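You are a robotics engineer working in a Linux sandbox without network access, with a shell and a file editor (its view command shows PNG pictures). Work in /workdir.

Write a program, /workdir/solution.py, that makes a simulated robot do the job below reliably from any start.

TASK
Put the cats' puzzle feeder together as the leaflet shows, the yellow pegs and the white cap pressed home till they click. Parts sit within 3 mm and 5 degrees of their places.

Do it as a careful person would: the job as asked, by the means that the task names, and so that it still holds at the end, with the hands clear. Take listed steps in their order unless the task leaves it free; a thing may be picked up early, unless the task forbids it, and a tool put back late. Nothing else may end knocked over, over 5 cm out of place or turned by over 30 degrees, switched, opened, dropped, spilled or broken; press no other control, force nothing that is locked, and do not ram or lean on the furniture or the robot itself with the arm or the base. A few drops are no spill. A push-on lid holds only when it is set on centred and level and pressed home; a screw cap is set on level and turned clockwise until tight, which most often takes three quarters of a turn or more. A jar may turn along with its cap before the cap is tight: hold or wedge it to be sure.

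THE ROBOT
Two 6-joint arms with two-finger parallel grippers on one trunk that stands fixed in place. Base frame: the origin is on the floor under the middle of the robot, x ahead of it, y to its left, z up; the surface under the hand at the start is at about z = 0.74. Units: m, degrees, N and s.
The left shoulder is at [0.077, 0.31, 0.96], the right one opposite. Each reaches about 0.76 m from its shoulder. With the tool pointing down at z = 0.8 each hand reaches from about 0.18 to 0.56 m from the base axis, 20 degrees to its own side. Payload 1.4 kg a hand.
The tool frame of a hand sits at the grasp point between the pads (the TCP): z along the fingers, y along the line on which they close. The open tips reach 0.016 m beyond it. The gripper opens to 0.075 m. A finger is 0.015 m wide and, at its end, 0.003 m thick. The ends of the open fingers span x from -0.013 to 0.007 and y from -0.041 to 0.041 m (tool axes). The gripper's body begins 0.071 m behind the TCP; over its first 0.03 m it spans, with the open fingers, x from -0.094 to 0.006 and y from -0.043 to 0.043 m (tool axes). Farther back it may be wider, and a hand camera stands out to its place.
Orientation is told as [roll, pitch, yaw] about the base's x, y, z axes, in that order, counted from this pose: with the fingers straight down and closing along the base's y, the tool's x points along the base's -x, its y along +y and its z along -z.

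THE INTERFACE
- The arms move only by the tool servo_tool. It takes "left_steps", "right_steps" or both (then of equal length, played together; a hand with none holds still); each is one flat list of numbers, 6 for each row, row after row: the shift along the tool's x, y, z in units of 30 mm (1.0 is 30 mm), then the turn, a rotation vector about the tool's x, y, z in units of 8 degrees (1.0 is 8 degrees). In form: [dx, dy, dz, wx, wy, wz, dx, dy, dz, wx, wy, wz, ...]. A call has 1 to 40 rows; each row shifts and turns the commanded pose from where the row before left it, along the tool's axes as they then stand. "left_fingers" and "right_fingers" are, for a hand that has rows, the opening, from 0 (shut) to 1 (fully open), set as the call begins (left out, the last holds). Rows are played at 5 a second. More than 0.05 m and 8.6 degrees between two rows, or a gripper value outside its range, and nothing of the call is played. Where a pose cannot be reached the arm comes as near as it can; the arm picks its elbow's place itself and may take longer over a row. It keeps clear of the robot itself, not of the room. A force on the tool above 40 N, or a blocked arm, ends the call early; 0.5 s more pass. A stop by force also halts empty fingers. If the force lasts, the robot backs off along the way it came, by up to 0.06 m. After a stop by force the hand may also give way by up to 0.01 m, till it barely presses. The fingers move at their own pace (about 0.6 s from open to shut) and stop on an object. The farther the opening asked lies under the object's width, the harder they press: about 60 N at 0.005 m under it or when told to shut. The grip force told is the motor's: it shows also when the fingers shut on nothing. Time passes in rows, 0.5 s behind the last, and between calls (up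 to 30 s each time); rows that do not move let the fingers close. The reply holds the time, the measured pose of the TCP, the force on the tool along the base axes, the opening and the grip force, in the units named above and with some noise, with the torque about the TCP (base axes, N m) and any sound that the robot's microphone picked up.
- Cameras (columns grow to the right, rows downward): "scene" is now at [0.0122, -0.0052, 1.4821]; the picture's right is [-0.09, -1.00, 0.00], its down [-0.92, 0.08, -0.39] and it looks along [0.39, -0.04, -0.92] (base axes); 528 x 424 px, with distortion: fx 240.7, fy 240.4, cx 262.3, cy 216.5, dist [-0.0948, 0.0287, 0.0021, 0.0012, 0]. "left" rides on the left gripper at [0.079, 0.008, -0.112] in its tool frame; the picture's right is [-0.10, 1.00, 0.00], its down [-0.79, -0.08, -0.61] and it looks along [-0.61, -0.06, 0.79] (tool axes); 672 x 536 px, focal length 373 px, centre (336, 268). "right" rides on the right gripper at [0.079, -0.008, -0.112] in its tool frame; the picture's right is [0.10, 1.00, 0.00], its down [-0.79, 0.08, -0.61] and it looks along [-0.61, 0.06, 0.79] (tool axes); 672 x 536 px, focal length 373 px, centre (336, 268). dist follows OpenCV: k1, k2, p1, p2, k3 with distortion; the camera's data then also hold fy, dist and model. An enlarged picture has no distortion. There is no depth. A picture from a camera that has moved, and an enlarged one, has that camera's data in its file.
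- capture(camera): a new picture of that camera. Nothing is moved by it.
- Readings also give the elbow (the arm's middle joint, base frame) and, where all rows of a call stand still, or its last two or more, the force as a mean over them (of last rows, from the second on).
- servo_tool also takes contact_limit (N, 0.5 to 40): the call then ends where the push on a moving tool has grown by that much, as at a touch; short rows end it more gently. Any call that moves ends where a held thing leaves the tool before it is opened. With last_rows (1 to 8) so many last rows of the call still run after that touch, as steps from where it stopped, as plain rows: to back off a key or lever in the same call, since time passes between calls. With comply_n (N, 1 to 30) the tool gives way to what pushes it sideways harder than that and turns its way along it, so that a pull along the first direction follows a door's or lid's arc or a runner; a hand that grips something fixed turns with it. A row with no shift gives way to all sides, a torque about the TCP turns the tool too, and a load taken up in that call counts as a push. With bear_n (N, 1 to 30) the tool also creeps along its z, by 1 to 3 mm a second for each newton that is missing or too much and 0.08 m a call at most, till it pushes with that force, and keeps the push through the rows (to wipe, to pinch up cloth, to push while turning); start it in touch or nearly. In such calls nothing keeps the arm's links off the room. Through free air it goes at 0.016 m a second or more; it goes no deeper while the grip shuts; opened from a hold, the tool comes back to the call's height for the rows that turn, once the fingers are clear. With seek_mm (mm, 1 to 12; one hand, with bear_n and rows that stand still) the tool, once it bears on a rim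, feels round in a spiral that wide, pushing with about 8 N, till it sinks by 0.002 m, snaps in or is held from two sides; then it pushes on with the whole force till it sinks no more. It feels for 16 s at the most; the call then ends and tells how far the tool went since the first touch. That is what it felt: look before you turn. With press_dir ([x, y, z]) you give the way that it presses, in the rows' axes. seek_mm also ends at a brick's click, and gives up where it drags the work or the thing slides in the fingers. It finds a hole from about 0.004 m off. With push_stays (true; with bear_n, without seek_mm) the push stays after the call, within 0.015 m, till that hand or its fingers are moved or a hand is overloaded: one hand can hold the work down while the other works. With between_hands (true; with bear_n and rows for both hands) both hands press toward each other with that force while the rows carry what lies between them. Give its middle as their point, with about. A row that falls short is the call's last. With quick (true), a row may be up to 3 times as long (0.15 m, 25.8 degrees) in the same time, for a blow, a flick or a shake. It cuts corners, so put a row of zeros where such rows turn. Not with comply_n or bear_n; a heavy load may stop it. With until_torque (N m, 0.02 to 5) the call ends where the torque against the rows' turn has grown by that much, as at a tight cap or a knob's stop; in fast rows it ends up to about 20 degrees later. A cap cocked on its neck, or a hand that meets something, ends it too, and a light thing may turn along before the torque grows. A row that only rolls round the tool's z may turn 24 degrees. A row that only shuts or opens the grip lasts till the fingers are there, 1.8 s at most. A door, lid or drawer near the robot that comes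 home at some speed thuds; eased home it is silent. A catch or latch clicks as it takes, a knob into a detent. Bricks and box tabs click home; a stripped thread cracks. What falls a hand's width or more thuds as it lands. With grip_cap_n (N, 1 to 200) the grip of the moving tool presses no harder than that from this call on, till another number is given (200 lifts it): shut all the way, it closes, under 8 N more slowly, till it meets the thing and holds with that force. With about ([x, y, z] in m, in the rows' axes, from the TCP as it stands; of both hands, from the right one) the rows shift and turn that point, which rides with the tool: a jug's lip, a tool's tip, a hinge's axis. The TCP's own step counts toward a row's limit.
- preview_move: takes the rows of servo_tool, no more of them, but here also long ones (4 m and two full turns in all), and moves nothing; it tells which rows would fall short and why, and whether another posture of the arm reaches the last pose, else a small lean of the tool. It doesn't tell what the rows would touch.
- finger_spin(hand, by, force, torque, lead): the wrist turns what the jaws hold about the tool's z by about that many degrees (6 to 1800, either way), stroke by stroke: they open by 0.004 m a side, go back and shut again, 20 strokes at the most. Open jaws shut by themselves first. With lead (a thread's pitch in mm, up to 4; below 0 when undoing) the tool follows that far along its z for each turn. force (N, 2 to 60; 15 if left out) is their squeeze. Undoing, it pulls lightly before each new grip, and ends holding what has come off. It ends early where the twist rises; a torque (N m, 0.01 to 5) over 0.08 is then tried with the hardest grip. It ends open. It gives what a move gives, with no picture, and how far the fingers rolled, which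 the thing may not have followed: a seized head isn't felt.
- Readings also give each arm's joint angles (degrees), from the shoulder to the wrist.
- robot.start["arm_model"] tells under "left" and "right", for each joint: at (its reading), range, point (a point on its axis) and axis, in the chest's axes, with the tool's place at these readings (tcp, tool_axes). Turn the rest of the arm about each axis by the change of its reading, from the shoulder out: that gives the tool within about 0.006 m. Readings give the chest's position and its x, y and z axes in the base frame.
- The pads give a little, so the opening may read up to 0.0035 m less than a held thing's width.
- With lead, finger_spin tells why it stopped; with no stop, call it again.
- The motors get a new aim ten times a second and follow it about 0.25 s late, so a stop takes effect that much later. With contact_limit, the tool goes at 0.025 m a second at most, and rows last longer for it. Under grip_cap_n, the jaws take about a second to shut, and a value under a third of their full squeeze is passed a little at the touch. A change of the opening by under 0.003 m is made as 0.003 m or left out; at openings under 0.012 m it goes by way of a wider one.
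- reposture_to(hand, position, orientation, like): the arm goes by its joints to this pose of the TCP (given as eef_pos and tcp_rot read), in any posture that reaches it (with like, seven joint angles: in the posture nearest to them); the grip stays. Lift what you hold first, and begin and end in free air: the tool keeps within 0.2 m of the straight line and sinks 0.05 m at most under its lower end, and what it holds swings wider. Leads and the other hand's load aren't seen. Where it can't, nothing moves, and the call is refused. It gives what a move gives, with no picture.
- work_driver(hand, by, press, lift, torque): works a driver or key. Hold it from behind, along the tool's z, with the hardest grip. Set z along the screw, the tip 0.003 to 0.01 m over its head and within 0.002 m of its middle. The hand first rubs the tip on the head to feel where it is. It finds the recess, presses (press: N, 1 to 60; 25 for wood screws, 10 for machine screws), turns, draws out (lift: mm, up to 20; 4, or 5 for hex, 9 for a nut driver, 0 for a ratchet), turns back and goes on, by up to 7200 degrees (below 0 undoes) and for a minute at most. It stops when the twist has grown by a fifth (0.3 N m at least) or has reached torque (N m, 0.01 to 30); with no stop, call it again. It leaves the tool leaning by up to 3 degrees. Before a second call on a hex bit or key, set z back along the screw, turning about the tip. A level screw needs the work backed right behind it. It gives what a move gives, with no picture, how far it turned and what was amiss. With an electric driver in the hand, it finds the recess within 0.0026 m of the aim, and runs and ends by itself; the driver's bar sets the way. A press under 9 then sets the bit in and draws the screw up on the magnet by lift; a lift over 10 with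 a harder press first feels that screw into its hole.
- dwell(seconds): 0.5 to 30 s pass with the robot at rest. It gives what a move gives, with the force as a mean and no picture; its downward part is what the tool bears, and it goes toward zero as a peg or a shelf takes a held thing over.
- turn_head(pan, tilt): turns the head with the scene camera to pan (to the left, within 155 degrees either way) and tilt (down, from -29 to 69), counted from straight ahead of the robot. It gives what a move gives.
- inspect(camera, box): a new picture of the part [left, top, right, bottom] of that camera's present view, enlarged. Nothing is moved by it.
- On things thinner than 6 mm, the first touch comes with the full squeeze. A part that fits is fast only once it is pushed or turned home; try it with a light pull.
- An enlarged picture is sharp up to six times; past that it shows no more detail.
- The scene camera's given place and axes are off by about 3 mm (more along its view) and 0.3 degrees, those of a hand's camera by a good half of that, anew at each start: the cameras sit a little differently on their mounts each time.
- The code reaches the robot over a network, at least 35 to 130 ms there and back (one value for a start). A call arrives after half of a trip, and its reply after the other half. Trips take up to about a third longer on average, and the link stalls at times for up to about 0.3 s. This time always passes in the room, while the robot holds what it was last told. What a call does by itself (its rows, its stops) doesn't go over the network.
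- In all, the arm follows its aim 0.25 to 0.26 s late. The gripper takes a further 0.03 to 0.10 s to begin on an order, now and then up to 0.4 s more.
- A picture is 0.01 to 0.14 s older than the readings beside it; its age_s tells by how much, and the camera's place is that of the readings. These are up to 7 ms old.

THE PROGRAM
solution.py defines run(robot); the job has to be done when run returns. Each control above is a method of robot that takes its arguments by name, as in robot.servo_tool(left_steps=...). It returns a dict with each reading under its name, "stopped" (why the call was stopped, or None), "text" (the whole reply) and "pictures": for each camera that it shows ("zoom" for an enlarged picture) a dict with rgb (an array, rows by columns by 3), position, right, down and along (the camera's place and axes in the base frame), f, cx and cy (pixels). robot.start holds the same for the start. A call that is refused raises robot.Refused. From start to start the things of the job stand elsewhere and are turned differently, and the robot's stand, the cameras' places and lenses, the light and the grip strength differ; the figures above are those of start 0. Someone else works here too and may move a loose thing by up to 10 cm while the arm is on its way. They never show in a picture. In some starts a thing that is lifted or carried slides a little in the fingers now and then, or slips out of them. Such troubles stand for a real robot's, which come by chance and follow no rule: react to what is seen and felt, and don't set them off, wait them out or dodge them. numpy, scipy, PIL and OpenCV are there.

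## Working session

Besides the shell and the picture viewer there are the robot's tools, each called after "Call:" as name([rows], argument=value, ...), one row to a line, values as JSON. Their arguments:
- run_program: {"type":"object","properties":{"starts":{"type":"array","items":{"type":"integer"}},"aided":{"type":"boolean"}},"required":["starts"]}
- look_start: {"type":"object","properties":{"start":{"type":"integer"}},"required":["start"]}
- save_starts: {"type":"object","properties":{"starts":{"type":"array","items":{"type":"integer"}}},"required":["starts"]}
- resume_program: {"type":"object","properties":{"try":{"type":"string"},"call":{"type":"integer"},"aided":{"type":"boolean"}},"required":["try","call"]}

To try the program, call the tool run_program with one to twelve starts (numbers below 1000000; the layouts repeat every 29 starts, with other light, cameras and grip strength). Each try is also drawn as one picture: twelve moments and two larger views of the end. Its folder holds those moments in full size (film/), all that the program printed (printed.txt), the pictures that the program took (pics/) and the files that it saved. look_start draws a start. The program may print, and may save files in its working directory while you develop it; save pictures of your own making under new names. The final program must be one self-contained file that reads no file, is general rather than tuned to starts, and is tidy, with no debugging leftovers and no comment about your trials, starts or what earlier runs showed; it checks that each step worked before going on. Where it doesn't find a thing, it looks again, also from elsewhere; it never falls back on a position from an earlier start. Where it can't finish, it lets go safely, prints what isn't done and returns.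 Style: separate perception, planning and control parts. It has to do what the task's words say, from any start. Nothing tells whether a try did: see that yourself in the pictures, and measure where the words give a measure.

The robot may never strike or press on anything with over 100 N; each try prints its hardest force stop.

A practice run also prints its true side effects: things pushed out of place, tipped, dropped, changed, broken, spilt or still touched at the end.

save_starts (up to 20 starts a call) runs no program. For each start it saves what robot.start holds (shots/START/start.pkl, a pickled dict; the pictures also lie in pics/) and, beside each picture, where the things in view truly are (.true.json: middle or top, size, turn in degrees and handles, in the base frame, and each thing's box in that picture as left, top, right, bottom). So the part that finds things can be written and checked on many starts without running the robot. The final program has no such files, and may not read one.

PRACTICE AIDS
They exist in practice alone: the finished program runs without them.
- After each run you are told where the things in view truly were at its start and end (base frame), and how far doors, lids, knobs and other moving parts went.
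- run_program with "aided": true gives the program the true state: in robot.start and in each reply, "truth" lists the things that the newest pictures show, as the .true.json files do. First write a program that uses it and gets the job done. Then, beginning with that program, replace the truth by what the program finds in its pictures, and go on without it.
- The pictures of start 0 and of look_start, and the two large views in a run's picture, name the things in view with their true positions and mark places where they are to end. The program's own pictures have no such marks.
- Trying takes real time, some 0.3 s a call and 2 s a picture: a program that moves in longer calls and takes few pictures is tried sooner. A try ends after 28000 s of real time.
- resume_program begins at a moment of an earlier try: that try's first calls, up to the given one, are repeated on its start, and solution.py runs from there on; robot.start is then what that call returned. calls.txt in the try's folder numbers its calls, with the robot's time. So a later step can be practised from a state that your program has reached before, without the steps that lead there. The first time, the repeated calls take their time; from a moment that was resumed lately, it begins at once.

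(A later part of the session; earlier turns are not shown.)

```bash
cd /workdir; wc -l src/*.py
```

```text
   121 src/a_geometry.py
   101 src/b_robot.py
   177 src/c_things.py
   345 src/d_vision.py
   451 src/e_finding.py
   203 src/f_hands.py
   639 src/g_planning.py
   643 src/h_control.py
  2680 total
```

```bash
cd /workdir; cat src/h_control.py
```

```text
# ======================================================================================================================
# Control: the head and the arms
# ======================================================================================================================

class Setback(Exception):
    """A step didn't work."""


class Stopped(Setback):
    """The robot ended a move early."""


class Head:
    """The scene camera."""
    TILT = 57
    FIELD = box_corners((0.19, -0.66, TABLE), (SHELVES, 0.66, TABLE + 0.06))

    def __init__(self, robot):
        self.robot, self.pan, self.tiles, self.correction = robot, None, [], np.eye(4)

    def turn_to(self, pan):
        """Turns the head, and lays out the tiles that cover the table in its picture."""
        self.robot.turn_head(pan=pan, tilt=self.TILT)
        picture = self.robot.capture(camera="scene")["pictures"]["scene"]
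        lens = np.array([[picture["f"], 0, picture["cx"]], [0, picture.get("fy", picture["f"]), picture["cy"]], Z])
        pixels = cv2.projectPoints(apply(inverse(camera_pose(picture)), self.FIELD), np.zeros(3), np.zeros(3), lens,
                                   np.array(picture.get("dist", np.zeros(5))))[0][:, 0]
        size = np.array(picture["rgb"].shape[1::-1])
        low, step = np.maximum(pixels.min(0), 2), (np.minimum(pixels.max(0), size - 2) - np.maximum(pixels.min(0), 2)) / (4, 2)
        self.tiles = [np.int32([*(low + step * cell - 2), *(low + step * cell + step + 2)]).tolist()
                      for cell in itertools.product(range(4), range(2))]
        self.pan = pan

    def overview(self, pan=0):
        if pan != self.pan:
            self.turn_to(pan)
        picture = stitch([self.robot.inspect(camera="scene", box=box)["pictures"]["zoom"] for box in self.tiles])
        camera = camera_pose(picture) @ self.correction
        gains = white_balance(View.of(picture, camera))
        return without_glare(View.of(picture, camera, gains), gains[0])


class Arm:
    """One arm. It is moved by the true poses of its tool, and looks through its hand's camera."""

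    def __init__(self, robot, side):
        self.robot, self.side, self.model = robot, side, ArmModel(side)
        self.take_in(robot.start)
        picture = robot.start["pictures"][side]
        self.given_mount = self.mount = inverse(self.read) @ camera_pose(picture)
        self.lens, self.gains = View.of(picture, self.mount), np.ones(3)
        self.held = None  # the part in the fingers, in the tool's frame
        self.clicked = False  # whether a click was heard since the last grip

    def take_in(self, reply):
        roll, pitch, yaw = reply[self.side + "_tcp_rot"]
        self.read = pose(rot(Z, yaw) @ rot(Y, pitch) @ rot(X, roll) @ DOWN, reply[self.side + "_eef_pos"])
        self.width = reply[self.side + "_grip_width"]

    def listen(self, reply):
        self.clicked |= "snap" in reply["text"]
        return reply

    @property
    def tool(self):
        return self.model.true(self.read)

    @property
    def eye(self):
        return (self.tool @ self.mount)[:3, 3]

    @property
    def load(self):
        """The held part, in the base frame."""
        return self.held.within(self.tool)

    def play(self, poses, width=None, **options):
        """Moves the tool by the steps between read poses."""
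        steps = inverse(poses[:-1]) @ poses[1:]
        rows = np.c_[steps[:, :3, 3] / 0.03, np.degrees(rotvec_of(steps[:, :3, :3])) / 8]
        if width is not None:
            options[self.side + "_fingers"] = float(np.clip(width / OPEN, 0, 1))
        for first in range(0, len(rows), 40):
            options[self.side + "_steps"] = rows[first:first + 40].ravel().tolist()
            reply = self.listen(self.robot.servo_tool(**options))
            self.take_in(reply)
            if self.held and self.width < 0.0015:
                lost, self.held = self.held, None
                raise Setback(f"the {lost.kind.name} slipped out")
            if reply["stopped"]:
                raise Stopped(f"the {self.side} arm was stopped: {reply['stopped']}")

    def stay(self, rows, width=None, **options):
        self.play(np.array([self.read] * (rows + 1)), width, **options)

    def go(self, goal, step=0.02, width=None):
        """Moves in a straight line; slowly, and with a pause at the end, where the arm is nearly stretched."""
        read = self.model.read(goal)
        if elbow_angle(self.side, read) < LEAST_ELBOW:
            raise Setback(f"the {self.side} arm doesn't reach that far")
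        if elbow_angle(self.side, read) > STEADY_ELBOW:
            return self.play(blend(self.read, read, step), width)
        return self.play(np.concatenate([blend(self.read, read, min(step, 0.006)), [read] * 5]), width)

    def shift(self, offset, step=0.01):
        self.go(shifted(self.tool, offset), step)

    def rise(self, height, direction=Z):
        """Draws back by that much, and inward as far as the reach asks for. After a push, that takes more than one go."""
        inward = -unit(from_shoulder(self.side, self.tool[:3, 3]))
        goals = shifted(self.tool, height * direction + np.outer(np.arange(0, 0.05, 0.002), inward))
        goal = goals[np.argmax(elbow_angle(self.side, self.model.read(goals)) > LEAST_ELBOW + 4)]
        for _ in range(3):
            if (goal - self.tool)[:3, 3] @ direction > 0.01:
                self.go(goal, 0.012)

    def close_in(self, offset):
        """A step down that makes up for most of a small error aside; all of it would overshoot."""
        self.shift(offset * (0.7, 0.7, 1), 0.007)

    def reach(self, goal, way):
        """The last of the way to a grip. The joints' friction holds the tool back, so it aims a little farther."""
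        self.shift((goal - self.tool)[:3, 3] + 0.002 * way, 0.005)
        if (goal - self.tool)[:3, 3] @ way > 0.0005:
            self.shift((goal - self.tool)[:3, 3] + 0.001 * way, 0.005)

    def swing(self, goal, width=None):
        way = joint_way(self.side, self.read, self.model.read(goal))
        pause = 8 * int(elbow_angle(self.side, way[-1]) < STEADY_ELBOW)
        self.play(np.concatenate([way, way[-1:].repeat(pause, 0)]), width)

    def travel(self, goal, relief, width=None):
        """Goes up as far as needed, across, and down to the goal."""
        points = hand_points(max(self.width, width or 0))[::2]
        if self.held:
            points = np.vstack([points, self.held.skin()[::5]])
        first, last = clear_stations(self.model, np.array([self.tool, goal]), relief, points)
        if gap(self.tool, first)[0] > 0.004:
            self.go(first, 0.03)
        self.swing(last, width)
        if gap(last, goal)[0] > 0.004:
            self.go(goal, 0.03)

    @property
    def parking(self):
        """The pose beside the table in which the arm is out of the way and out of the head's view."""
        return self.model.true(forward(np.array([70 * SIDE[self.side], 0, 95, 75, 0, 0]), self.side))

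    @property
    def standby(self):
        """The pose over the arm's end of the table in which the head can see the board."""
        point = np.array([0.3, 0.43 * SIDE[self.side], 0.93])
        return pose(facing(self.side, point, 5, 0), point)

    def grip(self, width):
        """Shuts the fingers on something of about that width; a thin wall that is curved holds them farther apart."""
        self.clicked = False
        self.stay(3, 0.0, grip_cap_n=200)
        if not max(width - 0.0045, 0.0015) < self.width < max(width + 0.004, 0.012):
            raise Setback(f"the {self.side} fingers shut to {self.width:.4f} m instead of {width:.4f} m")

    def let_go(self):
        """Opens the fingers a little; in a gap less far, so that they don't jam in it."""
        self.held, wanted = None, min(self.width + RELEASE, OPEN)
        self.stay(2, wanted)
        if self.width < wanted - 0.0015:
            log('  HEMMED', wanted * 1000, self.width * 1000)  #dbg
            self.stay(2, self.width - 0.005)

    def press(self, force, rows):
        """Bears straight down. The push builds up over some seconds, and stays."""
        self.stay(rows, bear_n=force, press_dir=(-self.tool[2, :3]).tolist())

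    def ease(self):
        """Ends a push: a stop at a touch brings the soft arm's aim back to where the tool is."""
        with suppress(Stopped):
            self.play(raised(self.read, -0.0036 * np.arange(7)), contact_limit=0.5)

    def press_till_click(self, rows, shoves):
        """Bears down, and then shoves ever harder, up to the robot's own limit of force at most."""
        with suppress(Stopped):
            self.press(30, rows)
            for _ in range(shoves):
                if not self.clicked:
                    self.play(raised(self.read, -0.0075 * np.arange(3)))
        self.ease()

    def look(self, point=None, radius=0.0):
        """A picture, enlarged round a point if one is given, and the pixels in it that the hand hides."""
        if point is None:
            picture = self.listen(self.robot.capture(camera=self.side))["pictures"][self.side]
        else:
            point = apply(inverse(self.tool), point)
            half = np.clip(radius * self.lens.scale(point), 50, 260) * np.array([1.25, 1])
            middle = np.clip(self.lens.project(point), half, self.lens.size - half)
            box = np.int32([*(middle - half), *(middle + half)]).tolist()
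            picture = self.listen(self.robot.inspect(camera=self.side, box=box))["pictures"]["zoom"]
        self.read = camera_pose(picture) @ inverse(self.given_mount)
        view = View.of(picture, self.tool @ self.mount, self.gains)
        return view, hand_mask(view, self.tool, self.width + 0.0015 * bool(self.held))

    def calibrate_camera(self):
        """Finds the camera's colour cast and its true place on the hand, by looking at the fingers over the table."""
        for y in (0.27, 0.33, 0.21):
            self.swing(pose(rot(Z, 20 * SIDE[self.side]) @ rot(Y, -5) @ DOWN, (0.22, y * SIDE[self.side], 0.93)), OPEN)
            self.gains = np.ones(3)
            view, _ = self.look()
            self.gains = white_balance(view)
            offset = find_fingers(replace(view, rgb=view.rgb * np.float32(self.gains), camera=self.mount), self.width)
            if offset is not None:
                self.mount = shifted(self.mount, -offset)
                return

    def find_board(self, scene, board, slack):
        """Looks at the board near where it is expected, and learns from it how far off the arm is.

        slack scales how far the board itself may be from there. Returns the board's pose.
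        """
        view, hidden = self.look()
        parts = [p for p in scene.loose if view.local(p.position)[2] > 0.05] + ([self.load] if self.held else [])
        hidden |= view.cover([piece for part in parts for piece in part.pieces()], 5)
        tool, origin = self.tool, board[:3, 3]
        spread = self.model.spread(self.read, origin) + spread_of((0.002 * slack, 0.002 * slack, 0.0004), (0.1, 0.1, 0.5 * slack))
        seen, remaining, share = spot_board(view, board, scene.seated, hidden, spread)
        surprise = twist_between(board, seen)
        if share < 0.45:
            raise Setback(f"the {self.side} hand doesn't see the board where it was")
        if surprise @ np.linalg.solve(spread, surprise) < 40:
            self.model.learn(self.read, board, seen, spread, remaining)
        return self.tool @ inverse(tool) @ seen

    def find_part(self, part, spread, loose):
        """Looks for a part near where it is expected."""
        view, hidden = self.look(part.position, part.kind.radius + 0.03)
        seen = spot_part(view, part, hidden, spread, loose)
        if seen.score < 0.5:
            raise Setback(f"the {self.side} hand doesn't see the {part.kind.name} where it was")
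        return seen

    def check_part(self, part, spread, cover=()):
        """Measures a part that has just been seen or placed; cover is what else hides it."""
        view, hidden = self.look(part.position, part.kind.radius + 0.012)
        return polish(view, part, hidden | view.cover(cover, 12), spread, (0.005, 0.003, 0.002, 0.001, 0.0006))

    def check_held(self, slack):
        """Measures how the held part sits in the fingers."""
        view, hidden = self.look(self.load.position, self.held.kind.radius + 0.012)
        self.held = spot_held(view, self.tool, self.held, hidden, slack)


# ======================================================================================================================
# Control: the steps of the job
# ======================================================================================================================

LOOKING_HEIGHT = 0.045  # from how far above its grip a hand first looks at a thing


def grasp(arm, pick, scene):
    """Grips a loose part. If it lies otherwise than planned for, returns its pose and leaves it."""
    part = pick.part
    arm.travel(raised(pick.tool, LOOKING_HEIGHT), Relief.of(scene), pick.opening)
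    seen = arm.find_part(part, spread_of((0.008, 0.008, 0.003), 6), loose=True)
    moved = np.linalg.norm(seen.position - part.position) > 0.018
    if moved or turn_apart(part.kind, seen.pose, part.pose) > 14:
        found = replace(seen, pose=pose(seen.pose[:3, :3], seen.position if moved else part.position))
        return raised(found.pose, part.skin()[:, 2].min() - found.skin()[:, 2].min())
    ground, motion = Relief(scene.supports(), []), motion_onto(part, seen)
    goal = motion @ ground.landed(pick.tool, pick.opening)
    up, aside = way_in(goal), -pick.scoop * goal[:3, 1]
    # Where a finger stands on the ground, the hand has to follow it down as it closes.
    grounded = ground.room(pick.tool, paired(TIP_POINTS, pick.opening)) < 0.003 * abs(goal[2, 1])
    arm.go(shifted(goal, 0.024 * up + aside))
    closer = arm.check_part(seen, spread_of((0.003, 0.003, 0.002), 2))
    if closer.score < 0.35:
        raise Setback(f"the {part.kind.name} has moved")
    goal = shifted(goal, closer.position - seen.position)
    if lower_finger(part, goal).any():  # landing aslant, it would skid into the part and set it rolling
        for height in (0.012, 0.006):
            arm.close_in(goal[:3, 3] + 0.003 * up + (height - 0.003) * Z - arm.tool[:3, 3])
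            log('  near', (arm.tool - goal)[:3, 3])  #dbg
        arm.press(5, 6)
        log('  down', (arm.tool - goal)[:3, 3])  #dbg
        arm.stay(3, 0.0, grip_cap_n=6)
        log('  slow', arm.width * 1000, (arm.tool - goal)[:3, 3])  #dbg
    else:
        arm.close_in(goal[:3, 3] + 0.010 * up + aside - arm.tool[:3, 3])
        arm.reach(goal, -up)
        if (arm.tool - goal)[:3, 3] @ up > 0.007:
            raise Setback(f"the fingers have landed on something beside the {part.kind.name}")
        if grounded:
            arm.press(5, 4)
    arm.grip(pick.grip.width)
    arm.held = gripped(closer, arm.tool, pick.grip)
    if grounded:
        arm.ease()
    return None
< truncated lines 297-299 >
...e, relief):
    arm.travel(raised(move.tool, 0.03), relief)
    arm.go(raised(move.tool, 0.002), 0.01)
    arm.press(2, 3)
    arm.ease()
    arm.let_go()
    arm.rise(0.05, way_in(arm.tool))


def take_over(taker, giver, grip):
    """Grips the part that the other hand offers."""
    offered = giver.load
    taker.go(backed(offered.pose @ grip.tool, 0.05))
    seen = taker.find_part(offered, spread_of(0.007, 3), loose=False)
    goal = motion_onto(offered, seen) @ offered.pose @ grip.tool
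    taker.go(backed(goal, 0.024))
    fingers = [apply(motion_onto(offered, seen) @ giver.tool, piece) for piece in hand_pieces(giver.width)]
    closer = taker.check_part(seen, spread_of(0.003, 2), fingers)
    goal = shifted(goal, closer.position - seen.position)
    taker.go(backed(goal, 0.008), 0.008)
    taker.reach(goal, goal[:3, 2])
    held = gripped(closer, taker.tool, grip)
    taker.grip(grip.width)
    taker.held = held


def hand_over(giver, taker, move, relief):
    """Passes the held part on. Each hand comes in from its own side, and the one that ends empty leaves."""
    taking = move.taking
    waiting = backed(move.tool @ taking.tool, 0.045)
    giver.travel(shifted(move.tool, 0.07 * SIDE[giver.side] * Y), relief)
    taker.travel(shifted(waiting, 0.06 * SIDE[taker.side] * Y), relief, taking.opening)
    giver.go(move.tool)
    giver.check_held(1)
    try:
        take_over(taker, giver, taking.grip)
    finally:
        empty = giver if taker.held else taker
        empty.let_go()
        empty.go(backed(empty.tool, 0.05), 0.015)
        empty.shift(0.08 * SIDE[empty.side] * Y, 0.03)
        empty.travel(empty.parking, relief)
    taker.check_held(1.5)


class Insertion:
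    """Brings a held part to its seat: it lands it, sees whether it is over its opening, and only then presses."""
    ATTEMPTS = 8

    def __init__(self, arm, planner, seat):
        self.arm, self.planner, self.scene, self.seat, self.kind = arm, planner, planner.scene, seat, seat.kind
        self.board, self.bias = self.scene.board, np.zeros(3)

    @property
    def goal(self):
        return self.seat.within(self.board)

    @property
    def depth(self):
        """How far the part's foot is in."""
        return self.goal.entry[2] - self.arm.load.foot[2]

    def measure_part(self, slack):
        if self.seat.sunk > 0:
            self.arm.held.sunk = min(self.depth, self.seat.sunk)
        self.arm.check_held(slack)

    def measure(self, slack):
        self.measure_part(slack)
        self.board = self.arm.find_board(self.scene, self.board, slack)
        if gap(self.board, self.scene.board)[0] > 0.02:
            raise Setback("the board has moved")

    def hover(self):
        """Brings the part high over its seat. Tells whether it still sits in the fingers as it did."""
        arm, before = self.arm, self.arm.held
        move = self.planner.seating(arm.side, arm.held, arm.width)
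        if not move:
            raise Setback(f"the {self.kind.name} can't be seated as it is held")
        arm.travel(raised(move.tool, self.kind.depth + 0.048), self.planner.relief)
        self.measure(1)
        return turn_apart(self.kind, before.pose, arm.held.pose) < 10

    def land(self):
        """Comes down in one steady descent, till the part touches or is in."""
        arm = self.arm
        arm.go(shifted(motion_onto(arm.load, self.goal) @ arm.tool, (self.kind.depth + 0.017) * Z + self.bias), 0.015)
        self.measure(0.5)
        for height in (0.007, -0.002):
            arm.close_in(self.goal.entry + self.bias + height * Z - arm.load.foot)
        arm.press(4, 3 if self.kind.clicks else 5)

    def press_home(self):
        """Tells whether the part went in. One that is to click is then never drawn out again: it would lift the board."""
        arm = self.arm
        if not self.kind.clicks:
            arm.press(8, 4 + int(self.kind.depth / 0.003))
            arm.ease()
            self.measure(0.5)
            return self.depth > min(self.kind.depth - 0.0035, 0.014)
        arm.press_till_click(rows=8, shoves=0)
        if not arm.clicked:
            self.measure_part(0.5)
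            log('  depth', self.depth * 1000)  #dbg
            if self.depth < 0.0062:
                return False
            arm.press_till_click(rows=20, shoves=3)
        return True

    def settle(self):
        """Presses the landed part home if it stands over its opening; else notes by how much it missed and lifts it."""
        arm = self.arm
        self.measure(0.5)
        foot, entry = arm.load.foot, self.goal.entry
        miss = landing_miss(foot, entry, arm.eye)
        log('landed', self.kind.name, 'foot-entry', foot - entry, 'miss', miss, 'tilt', angle_between(arm.load.pose[:3, 2], self.board[:3, 2]))  #dbg
        aside = np.linalg.norm([miss[:2], (foot - entry)[:2]], axis=1)
        if (arm.clicked or self.depth > 0.003 or aside.min() < self.kind.capture + 0.0005) and self.press_home():
            return True
        error = [miss[:2], (foot - entry)[:2]][int(self.depth > 0.003)]
        self.bias[:2] -= 0.6 * error * min(1, 0.003 / np.linalg.norm(error))
        arm.rise(0.04 + self.depth)
        return False

    def carry_out(self, landed=False):
        if landed and self.settle():
            return self.finish()
        for _ in range(self.ATTEMPTS):
            if self.hover():
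                self.land()
                if self.settle():
                    return self.finish()
        raise Setback(f"the {self.kind.name} doesn't go in")

    def finish(self):
        """Lets go, and checks that the part sits in its place."""
        arm = self.arm
        arm.let_go()
        if arm.clicked:
            self.scene.seated.append(self.seat)
        arm.rise(0.045)
        if arm.clicked:
            return
        with_part = replace(self.scene, seated=self.scene.seated + [self.seat])
        self.board = arm.find_board(with_part, self.board, 1)
        seen = arm.check_part(self.goal, spread_of(0.003, 3))
        off = seen.position - self.goal.position
        log('finish', self.kind.name, off, turn_apart(self.kind, seen.pose, self.goal.pose), seen.score)  #dbg
        if self.kind is CAP or (self.kind is PEG and off[2] > 0.001):
            raise Setback(f"the {self.kind.name} hasn't clicked")
        if seen.score < 0.4 or np.linalg.norm(off) > 0.005:
            raise Setback(f"the {self.kind.name} doesn't sit right")
        self.scene.seated.append(self.seat)


def drag_board(arm, drag, scene):
    relief = Relief.of(scene)
    arm.travel(raised(drag.tool, 0.055), relief, drag.width + RELEASE)
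    board = arm.find_board(scene, scene.board, 1)
    if gap(board, scene.board)[0] > 0.02:
        raise Setback("the board has moved")
    goal = board @ inverse(scene.board) @ drag.tool
    arm.go(raised(goal, 0.02))
    for height in (0.009, 0):
        arm.close_in((raised(goal, height) - arm.tool)[:3, 3])
    arm.grip(drag.width)
    arm.play(arm.model.read(drag.motions @ arm.tool))
    arm.let_go()
    arm.rise(0.05)
    scene.board = drag.motions[-1] @ scene.board


# ======================================================================================================================
# Control: the job
# ======================================================================================================================

class Job:
    """Looks at the table, does the next thing that is due, and looks again."""
    TRIES = 11  # for each seat
    DRAGS = 6
    PANS = (0, 15, -15)
    LOOKOUTS = [(0.3, 0.55), (0.55, 0.55), (0.68, 0.35), (0.45, 0.3), (0.28, 0.2), (0.4, 0.0), (0.62, 0.05)]

    def __init__(self, robot):
        self.robot, self.head = robot, Head(robot)
        self.arms = {side: Arm(robot, side) for side in SIDE}
        self.models = {side: arm.model for side, arm in self.arms.items()}
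        self.scene, self.drags, self.failed_picks = None, 0, []

    @property
    def seated(self):
        return self.scene.seated if self.scene else []

    def prepare(self):
        """Gets the arms out of the view, and calibrates the cameras and the arms on the board."""
        for arm in self.arms.values():
            arm.calibrate_camera()
            arm.swing(arm.parking)
        for pan in self.PANS:
            view = self.head.overview(pan)
            board = find_board(view, [], view.cover([]))
            if board is not None:
                self.head.correction = level_camera(view, board)
                break
        self.look_round()
        relief = Relief.of(self.scene)
        for arm in self.arms.values():
            for spin, tilt in ((0, 10), (-50, 5), (50, 5), (0, 35)):
                tool = vantage(arm.model, relief, apply(self.scene.board, BOARD_TOP * Z), 0.15, spin, tilt)
                if tool is not None:
                    arm.travel(tool, relief)
                    with suppress(Setback):
                        arm.find_board(self.scene, self.scene.board, 0.2)
            arm.travel(arm.parking, relief)

    def look_round(self):
        """Surveys the table; if the board or the next part isn't found, also with the head turned aside."""
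        scene = None
        for pan in self.PANS:
            scene = survey(self.head.overview(pan), self.seated) or scene
            if scene and (not scene.due() or scene.parts(scene.due()[0].kind)):
                break
        if not scene:
            raise Setback("the board isn't to be seen")
        self.scene = scene

    def search(self, kind):
        """Looks for a part that the head doesn't see with the hands' cameras, from place to place."""
        relief = Relief.of(self.scene)
        for side, arm in self.arms.items():
            for x, y in self.LOOKOUTS:
                tool = vantage(arm.model, relief, np.array([x, y * SIDE[side], TABLE]), 0.17)
                if tool is not None:
                    arm.travel(tool, relief, OPEN)
                    view, hidden = arm.look()
                    self.scene.loose += [p for p in find_loose(view, self.scene, [kind], hidden) if p.score > 0.72]
                    if self.scene.parts(kind):
                        return
            self.park(side)
        raise Setback(f"no {kind.name} is to be seen")

    def advance(self, seat):
        """Draws the board near if that is due; else takes a part to the seat, or to where that is easier from."""
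        if self.drags < self.DRAGS and remoteness(self.scene.board, self.seated) > 0.025:
            drag = plan_drag(self.scene, self.models)
            if drag:
                self.drags += 1
                return drag_board(self.arms[drag.side], drag, self.scene)
        if not self.scene.parts(seat.kind):
            self.search(seat.kind)
        standing = self.scene.standing_in(seat)
        planner, arm = self.fetch(seat, standing)
        self.scene.loose.remove(planner.part)
        if planner.part is standing:
            return Insertion(arm, planner, seat).carry_out(landed=True)
        arm.rise(0.045)
        arm.check_held(1.5)
        move = planner.onward(arm.side, arm.held, arm.width)
        if isinstance(move, Handover) and move:
            giver, arm = arm, self.arms[move.taking.side]
            hand_over(giver, arm, move, planner.relief)
            move = planner.seating(arm.side, arm.held, arm.width)
        if not move:
            raise Setback(f"there is no way on with the {seat.kind.name}")
        if isinstance(move, PutDown):
            return put_down(arm, move, planner.relief)
        return Insertion(arm, planner, seat).carry_out()

    def fetch(self, seat, standing):
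        """Grips the part that stands in the seat, or else the one with the best way there. Returns planner and arm."""
        for _ in range(3):
            if standing:
                planner = Planner(self.scene, standing, seat, self.models)
                pick = planner.pick_to_press()
            else:
                planners = [Planner(self.scene, part, seat, self.models) for part in self.scene.parts(seat.kind)]
                planner, pick = choose_pick(planners, self.failed_picks)
            if not pick:
                raise Setback(f"no {seat.kind.name} can be reached")
            self.park(other_side(pick.side))
            self.failed_picks.append(pick.tool)
            otherwise = grasp(self.arms[pick.side], pick, self.scene)
            self.failed_picks.pop()
            if otherwise is None:
                return planner, self.arms[pick.side]
            planner.part.pose = otherwise
        raise Setback(f"it isn't clear how the {seat.kind.name} lies")

    def park(self, side):
        arm = self.arms[side]
        if gap(arm.tool, arm.parking)[0] > 0.05:
            arm.travel(arm.parking, Relief.of(self.scene))

    def set_aside(self, arm, seat):
        """Sets the held part down on the table, after a look at where the board is now."""
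        arm.rise(0.05)
        arm.travel(arm.standby, Relief.of(self.scene))
        view = self.head.overview(0)
        board = find_board(view, self.seated, view.cover([]))
        if board is not None:
            self.scene.board = board
        arm.check_held(1.5)
        planner = Planner(self.scene, arm.load, seat, self.models)
        move = planner.put_down(arm.side, arm.held, arm.width) or planner.put_down(arm.side, arm.held, arm.width, True)
        if move:
            put_down(arm, move, planner.relief)

    def recover(self, seat):
        """After a setback, gets the hands clear; an empty one first, and the other sets down what it holds."""
        for arm in sorted(self.arms.values(), key=lambda a: a.held is not None):
            for _ in range(3):
                with suppress(Setback, self.robot.Refused):
                    if arm.held:
                        self.set_aside(arm, seat)
                    if not arm.held and gap(arm.tool, arm.parking)[0] > 0.05:
                        arm.let_go()
                        arm.rise(0.04, way_in(arm.tool))
                        self.park(arm.side)
            if arm.held:
                raise Setback(f"the {arm.held.kind.name} can't be set down")

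    def carry_out(self):
        self.prepare()
        tries = Counter()
        while (seat := next_seat(self.scene)) and tries[seat] < self.TRIES:
            tries[seat] += 1
            try:
                self.advance(seat)
                for side in SIDE:
                    self.park(side)
            except (Setback, self.robot.Refused) as trouble:
                print("Setback:", trouble)
                self.recover(seat)
            self.look_round()


def run(robot):
    job = Job(robot)
    try:
        job.carry_out()
    except (Setback, robot.Refused) as trouble:
        print("Stopped:", trouble)
    missing = Counter(seat.kind.name for seat in SEATS if seat not in job.seated)
    print("Not seated: " + ", ".join(f"{count} x {name}" for name, count in missing.items()) if missing else
          "The feeder is put together.")
```

```bash
cd /workdir; cat src/b_robot.py; cat dev/px.sh; cat dev/dbg.py; grep -n "pressing_merit" -r src
```

```text
# ======================================================================================================================
# Models: the robot
# ======================================================================================================================

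SIDE = {"left": 1, "right": -1}
DOWN = np.diag([-1.0, 1.0, -1.0])  # the tool's axes with the fingers straight down
SHOULDER_OUT, UPPER_ARM, FOREARM, FOREARM_BEND, WRIST = 0.02, 0.264, 0.2522, 13.76, 0.074
WRIST_TO_TCP = np.array([0.044, 0.0, 0.1664])
JOINT_RANGE = np.array([[-110, 110], [-88, 118], [2, 175], [-88, 88], [-88, 88], [-118, 118]], float)
STRAIGHT_ELBOW = FOREARM_BEND + 8  # the elbow is kept this far from its stretched position
STEADY_ELBOW = 38  # when it is straighter than this, the arm swings for a while after a move
LEAST_ELBOW = 26  # when it is straighter than this, the joints' friction reads as a great force and stops the arm
OPEN = 0.075
TIP = 0.0155  # how far the fingertips reach beyond the TCP

# Slices through a finger: z, the span in x, and the inner and outer face's distance from the pad's plane.
FINGER = np.array([[15.5, -4, 4, 0, 2], [13.8, -5.4, 7, 0, 2.5], [-12.5, -25, 7, 0, 7.2], [-33, -49, 7, 2.5, 15.6],
                   [-45, -63, 7, 2, 20], [-52, -95, 7, 2, 24], [-70, -96, 7, 2, 24]]) / 1000


def shoulder(side):
    return np.array([0.06, 0.3 * SIDE[side], 0.96])


def from_shoulder(side, points):
    """The level way from a shoulder to each point."""
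    return (points - shoulder(side)) * (1, 1, 0)


def reach_to(side, points):
    return np.linalg.norm(from_shoulder(side, points), axis=-1)


def arm_frames(q, side):
    """A point on each joint's axis, the axes, and the tool's pose.

    The angles are: the arm's heading, three pitches, the wrist's sideways lean and the hand's spin.
    """
    yaw, lift, elbow, pitch, lean, spin = np.moveaxis(q, -1, 0)
    base = rot(Z, yaw)
    pitched = base @ rot(Y, lift + elbow + pitch - 180)
    leaned = pitched @ rot(X, lean)
    tool = leaned @ rot(Z, spin) @ DOWN
    links = [base[..., 0] * 0 + shoulder(side), base[..., 0] * SHOULDER_OUT, (base @ rot(Y, lift))[..., 2] * UPPER_ARM,
             (base @ rot(Y, lift + elbow - FOREARM_BEND))[..., 2] * FOREARM, -pitched[..., 2] * WRIST, base[..., 0] * 0]
    points = np.cumsum(np.stack(links, -2), -2)
    axes = np.stack([base[..., 2], base[..., 1], base[..., 1], base[..., 1], pitched[..., 0], leaned[..., 2]], -2)
    return points, axes, pose(tool, points[..., 5, :] + tool @ WRIST_TO_TCP)


def forward(q, side):
    return arm_frames(q, side)[2]


def solve_arm(poses, side):
    """The joint angles for one or many tool poses, and how many degrees they stay inside their ranges."""
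    poses = np.asarray(poses)
    axes = poses[..., :3, :3]
    centre = poses[..., :3, 3] - axes @ WRIST_TO_TCP - shoulder(side)
    yaw = np.arctan2(centre[..., 1], centre[..., 0])
    m = axes @ DOWN
    along = np.cos(yaw)[..., None] * m[..., 0, :] + np.sin(yaw)[..., None] * m[..., 1, :]
    across = -np.sin(yaw)[..., None] * m[..., 0, :] + np.cos(yaw)[..., None] * m[..., 1, :]
    lean = np.arcsin(np.clip(-across[..., 2], -1, 1))
    pitch = np.arctan2(along[..., 2], m[..., 2, 2])
    spin = np.arctan2(across[..., 0], across[..., 1])
    out = np.hypot(centre[..., 0], centre[..., 1]) - SHOULDER_OUT + WRIST * np.sin(pitch)
    up = centre[..., 2] + WRIST * np.cos(pitch)
    cosine = (out ** 2 + up ** 2 - UPPER_ARM ** 2 - FOREARM ** 2) / (2 * UPPER_ARM * FOREARM)
    bend = np.arccos(np.clip(cosine, -1, 1))
    lift = np.arctan2(out, up) - np.arctan2(FOREARM * np.sin(bend), UPPER_ARM + FOREARM * np.cos(bend))
    elbow = bend + np.radians(FOREARM_BEND)
    q = np.degrees(np.stack([yaw, lift, elbow, pitch + np.pi - lift - elbow, lean, spin], -1))
    margin = np.minimum(q - JOINT_RANGE[:, 0], JOINT_RANGE[:, 1] - q).min(-1)
    return q, np.minimum(margin, (q[..., 2] - STRAIGHT_ELBOW) / 2 - 100 * np.maximum(cosine - 1, 0))


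def box_corners(low, high):
    return np.array(list(itertools.product(*zip(low, high))), float)


def block(low, high):
    """A box between two corners that are given in millimetres."""
    return box_corners(low, high) / 1000


def finger_pieces(sign, offset, slices=FINGER):
    """A finger as convex pieces (corner points in the tool's frame), with its pad that far from the middle."""
    cuts = [box_corners((x0, sign * (offset + y0), z), (x1, sign * (offset + y1), z)) for z, x0, x1, y0, y1 in slices]
    return [np.vstack(pair) for pair in zip(cuts[:-1], cuts[1:])]


PALM = block((-95, -43, -100), (8, 43, -61))
WRIST_AND_CAMERA = [block((-85, -40, -260), (0, 40, -100)), block((70, -24, -142), (102, 24, -104)),
                    block((0, -15, -150), (70, 15, -115))]


def hand_pieces(width):
    return finger_pieces(1, width / 2) + finger_pieces(-1, width / 2) + [PALM]


python3 - "$1" <<'EOP'
import sys
open('/workdir/solution.py','w').write(open('/workdir/dev/pxhead.py').read()+open('/workdir/dev/px.py').read().replace('BODY',sys.argv[1].replace('\n','\n    ')))
EOP

# ---- development only: logging wrappers
_F=open('log.txt','w'); _N=[0]; _T0=time.time(); _CALL=[0]; _SIM=[0]
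def _fmt(x):
    if isinstance(x,np.ndarray): return '['+' '.join(f'{v*1000:.1f}' for v in x.ravel())+']'
    if isinstance(x,(float,np.floating)): return f'{x:.2f}'
    return str(x)
def log(*a): _F.write(f'{_CALL[0]} '+' '.join(_fmt(x) for x in a)+'\n'); _F.flush()
def _tw(a,b):
    t=twist_between(a,b); return '['+' '.join(f'{v*1000:.1f}' for v in t[:3])+' | '+' '.join(f'{v*57.3:.1f}' for v in t[3:])+']'
def _save(tag,view,**kw):
    _N[0]+=1; name=f'L{_CALL[0]:04d}_{tag}'
    jpg=cv2.imencode('.jpg',np.uint8(np.clip(view.rgb*170,0,255)),[1,95,cv2.IMWRITE_JPEG_SAMPLING_FACTOR,cv2.IMWRITE_JPEG_SAMPLING_FACTOR_444])[1]
    def pk(v):
        if isinstance(v,Part): return ('part',v.kind.name,v.pose,v.score,v.sunk)
        if isinstance(v,np.ndarray) and v.dtype==bool: return ('mask',cv2.imencode('.png',np.uint8(v))[1])
        return v
    pickle.dump(dict(jpg=jpg,camera=view.camera,f=view.f,centre=view.centre,**{k:pk(v) for k,v in kw.items()}),open(name+'.pkl','wb'))
def _wrap(name,after):
    f=globals()[name]
    def g(*a,**k):
        r=f(*a,**k); after(r,*a,**k); return r
    globals()[name]=g
def _a(r,view,board,seated,hidden,spread):
    _save('board',view,board=board,seated=[SEATS.index(s) for s in seated],hidden=hidden,spread=spread,seen=r[0]); log('  board',_tw(board,r[0]),'share',r[2])
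_wrap('spot_board',_a)
def _a(r,view,part,hidden,spread,loose): _save('part',view,part=part,hidden=hidden,spread=spread,seen=r); log('  part',part.kind.name,r.position-part.position,'turn',turn_apart(part.kind,part.pose,r.pose),'score',r.score)
_wrap('spot_part',_a)
def _a(r,view,tool,held,hidden,slack): _save('held',view,tool=tool,held=held,hidden=hidden,slack=slack,seen=r.within(tool)); log('  held',held.kind.name,_tw(held.pose,r.pose),'score',r.score)
_wrap('spot_held',_a)
def _a(r,view,width): _save('fingers',view,width=width); log('  fingers',r)
_wrap('find_fingers',_a)
def _a(r,view,seated):
    _save('survey',view,seated=[SEATS.index(s) for s in seated],scene=r and (r.board,[(p.kind.name,p.pose) for p in r.loose],r.trays,r.walls,r.table))
    log('SURVEY',f'real {time.time()-_T0:.0f} cpu {time.process_time():.0f} sim {_SIM[0]:.0f}',*(['none'] if r is None else [r.board[:2,3],heading(r.board[:3,0]),'seated',len(r.seated),'loose',len(r.loose),'trays',len(r.trays)]))
_wrap('survey',_a)
def _desc(side,T):
    q,m=solve_arm(T,side); return f"{side} r{reach_to(side,T[:3,3]):.2f} tilt{angle_between(T[:3,2],-Z):.0f} spin{q[5]:.0f} lean{q[4]:.0f} m{m:.0f} el{q[2]:.0f}"
def _a(r,*a):
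    p=r[1]
    if p: log('PICK',p.part.kind.name,p.part.position,'t',p.part.tilt,'merit',p.merit,_desc(p.side,p.tool),p.grip.family,f'w{p.grip.width*1000:.0f}+{(p.opening-p.grip.width)*1000:.0f} scoop{p.scoop*1000:.0f}')
_wrap('choose_pick',_a)
def _a(r,*a):
    if r: log('DRAG',_desc(r.side,r.tool),r.width*1000,(r.motions[-1]@a[0].board)[:2,3],heading((r.motions[-1]@a[0].board)[:3,0]))
_wrap('plan_drag',_a)
def _method(cls,name,after):
    f=getattr(cls,name)
    def g(*a,**k):
        r=f(*a,**k); after(r,*a,**k); return r
    setattr(cls,name,g)
def _a(r,*a):
    if r: log('ONWARD',type(r).__name__,r.merit,_desc(r.side,r.tool),*([_desc(r.taking.side,r.tool@r.taking.tool)] if isinstance(r,Handover) else [r.tool[:3,3]]))
_method(Planner,'onward',_a)
def _check(s,part,spread,cover=()):
    global polish
    old=polish
    def g(view,part,hidden,spread,reaches):
        r=old(view,part,hidden,spread,reaches); _save('check',view,part=part,hidden=hidden,spread=spread,seen=r); log('  check',part.kind.name,r.position-part.position,'turn',turn_apart(part.kind,part.pose,r.pose),'score',r.score); return r
    polish=g
    try: return _oldcheck(s,part,spread,cover)
    finally: polish=old
_oldcheck=Arm.check_part; Arm.check_part=_check
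_method(Arm,'go',lambda r,s,goal,*a,**k: log('    go',s.side[0],_tw(goal,s.tool),'w',s.width*1000) if len(a) and a[0]<.0081 or gap(goal,s.tool)[0]>.012 else None)
_method(Arm,'let_go',lambda r,s: log('  let go z',s.tool[2,3]*1000-740))
_method(Arm,'grip',lambda r,s,w: log('  grip',s.width*1000))
_method(Arm,'press',lambda r,s,f,n: log('  press',f,n,s.clicked,'z',s.tool[2,3]*1000-740))
_method(Arm,'ease',lambda r,s: log('  eased z',s.tool[2,3]*1000-740))
_method(Arm,'reach',lambda r,s,g,w: log('  reached',s.side[0],_tw(g,s.tool),'along',(s.tool-g)[:3,3]@w*1000))
_method(Planner,'pick_to_press',lambda r,s: log('PICK in place',r.merit,r.side))
class _Robot:
    def __init__(s,r): s.r=r; s.start=r.start; s.Refused=r.Refused
    def __getattr__(s,n):
        def g(**k):
            r=getattr(s.r,n)(**k); _CALL[0]+=1; _SIM[0]=r.get('time',_SIM[0])
            if n=='servo_tool':
                extra=[l[:160] for l in r['text'].split('\n') if l and not l.startswith(('left_','right_','chest','head','time')) and 'joints allow' not in l and 'as much as was asked' not in l and 'stops so far' not in l]
                if extra or (r['stopped'] and 'contact_limit' not in k): log('    !',extra,r['stopped'])
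            return r
        return g
_method(Setback,'__init__',lambda r,s,*a: 'as much as was asked' in str(a) or log('SETBACK',*a))
_run=run
def run(robot):
    try: _run(_Robot(robot))
    except Exception: traceback.print_exc(file=sys.stdout); log(traceback.format_exc())
    log('END',f'real {time.time()-_T0:.0f} cpu {time.process_time():.0f} sim {_SIM[0]:.0f}')
src/g_planning.py:389:    def pressing_merit(self, side, tools):
src/g_planning.py:398:        return max(picks, default=Pick(), key=lambda pick: pick.merit + self.pressing_merit(pick.side, pick.tool)
src/g_planning.py:406:        merits += self.pressing_merit(side, tools)
```

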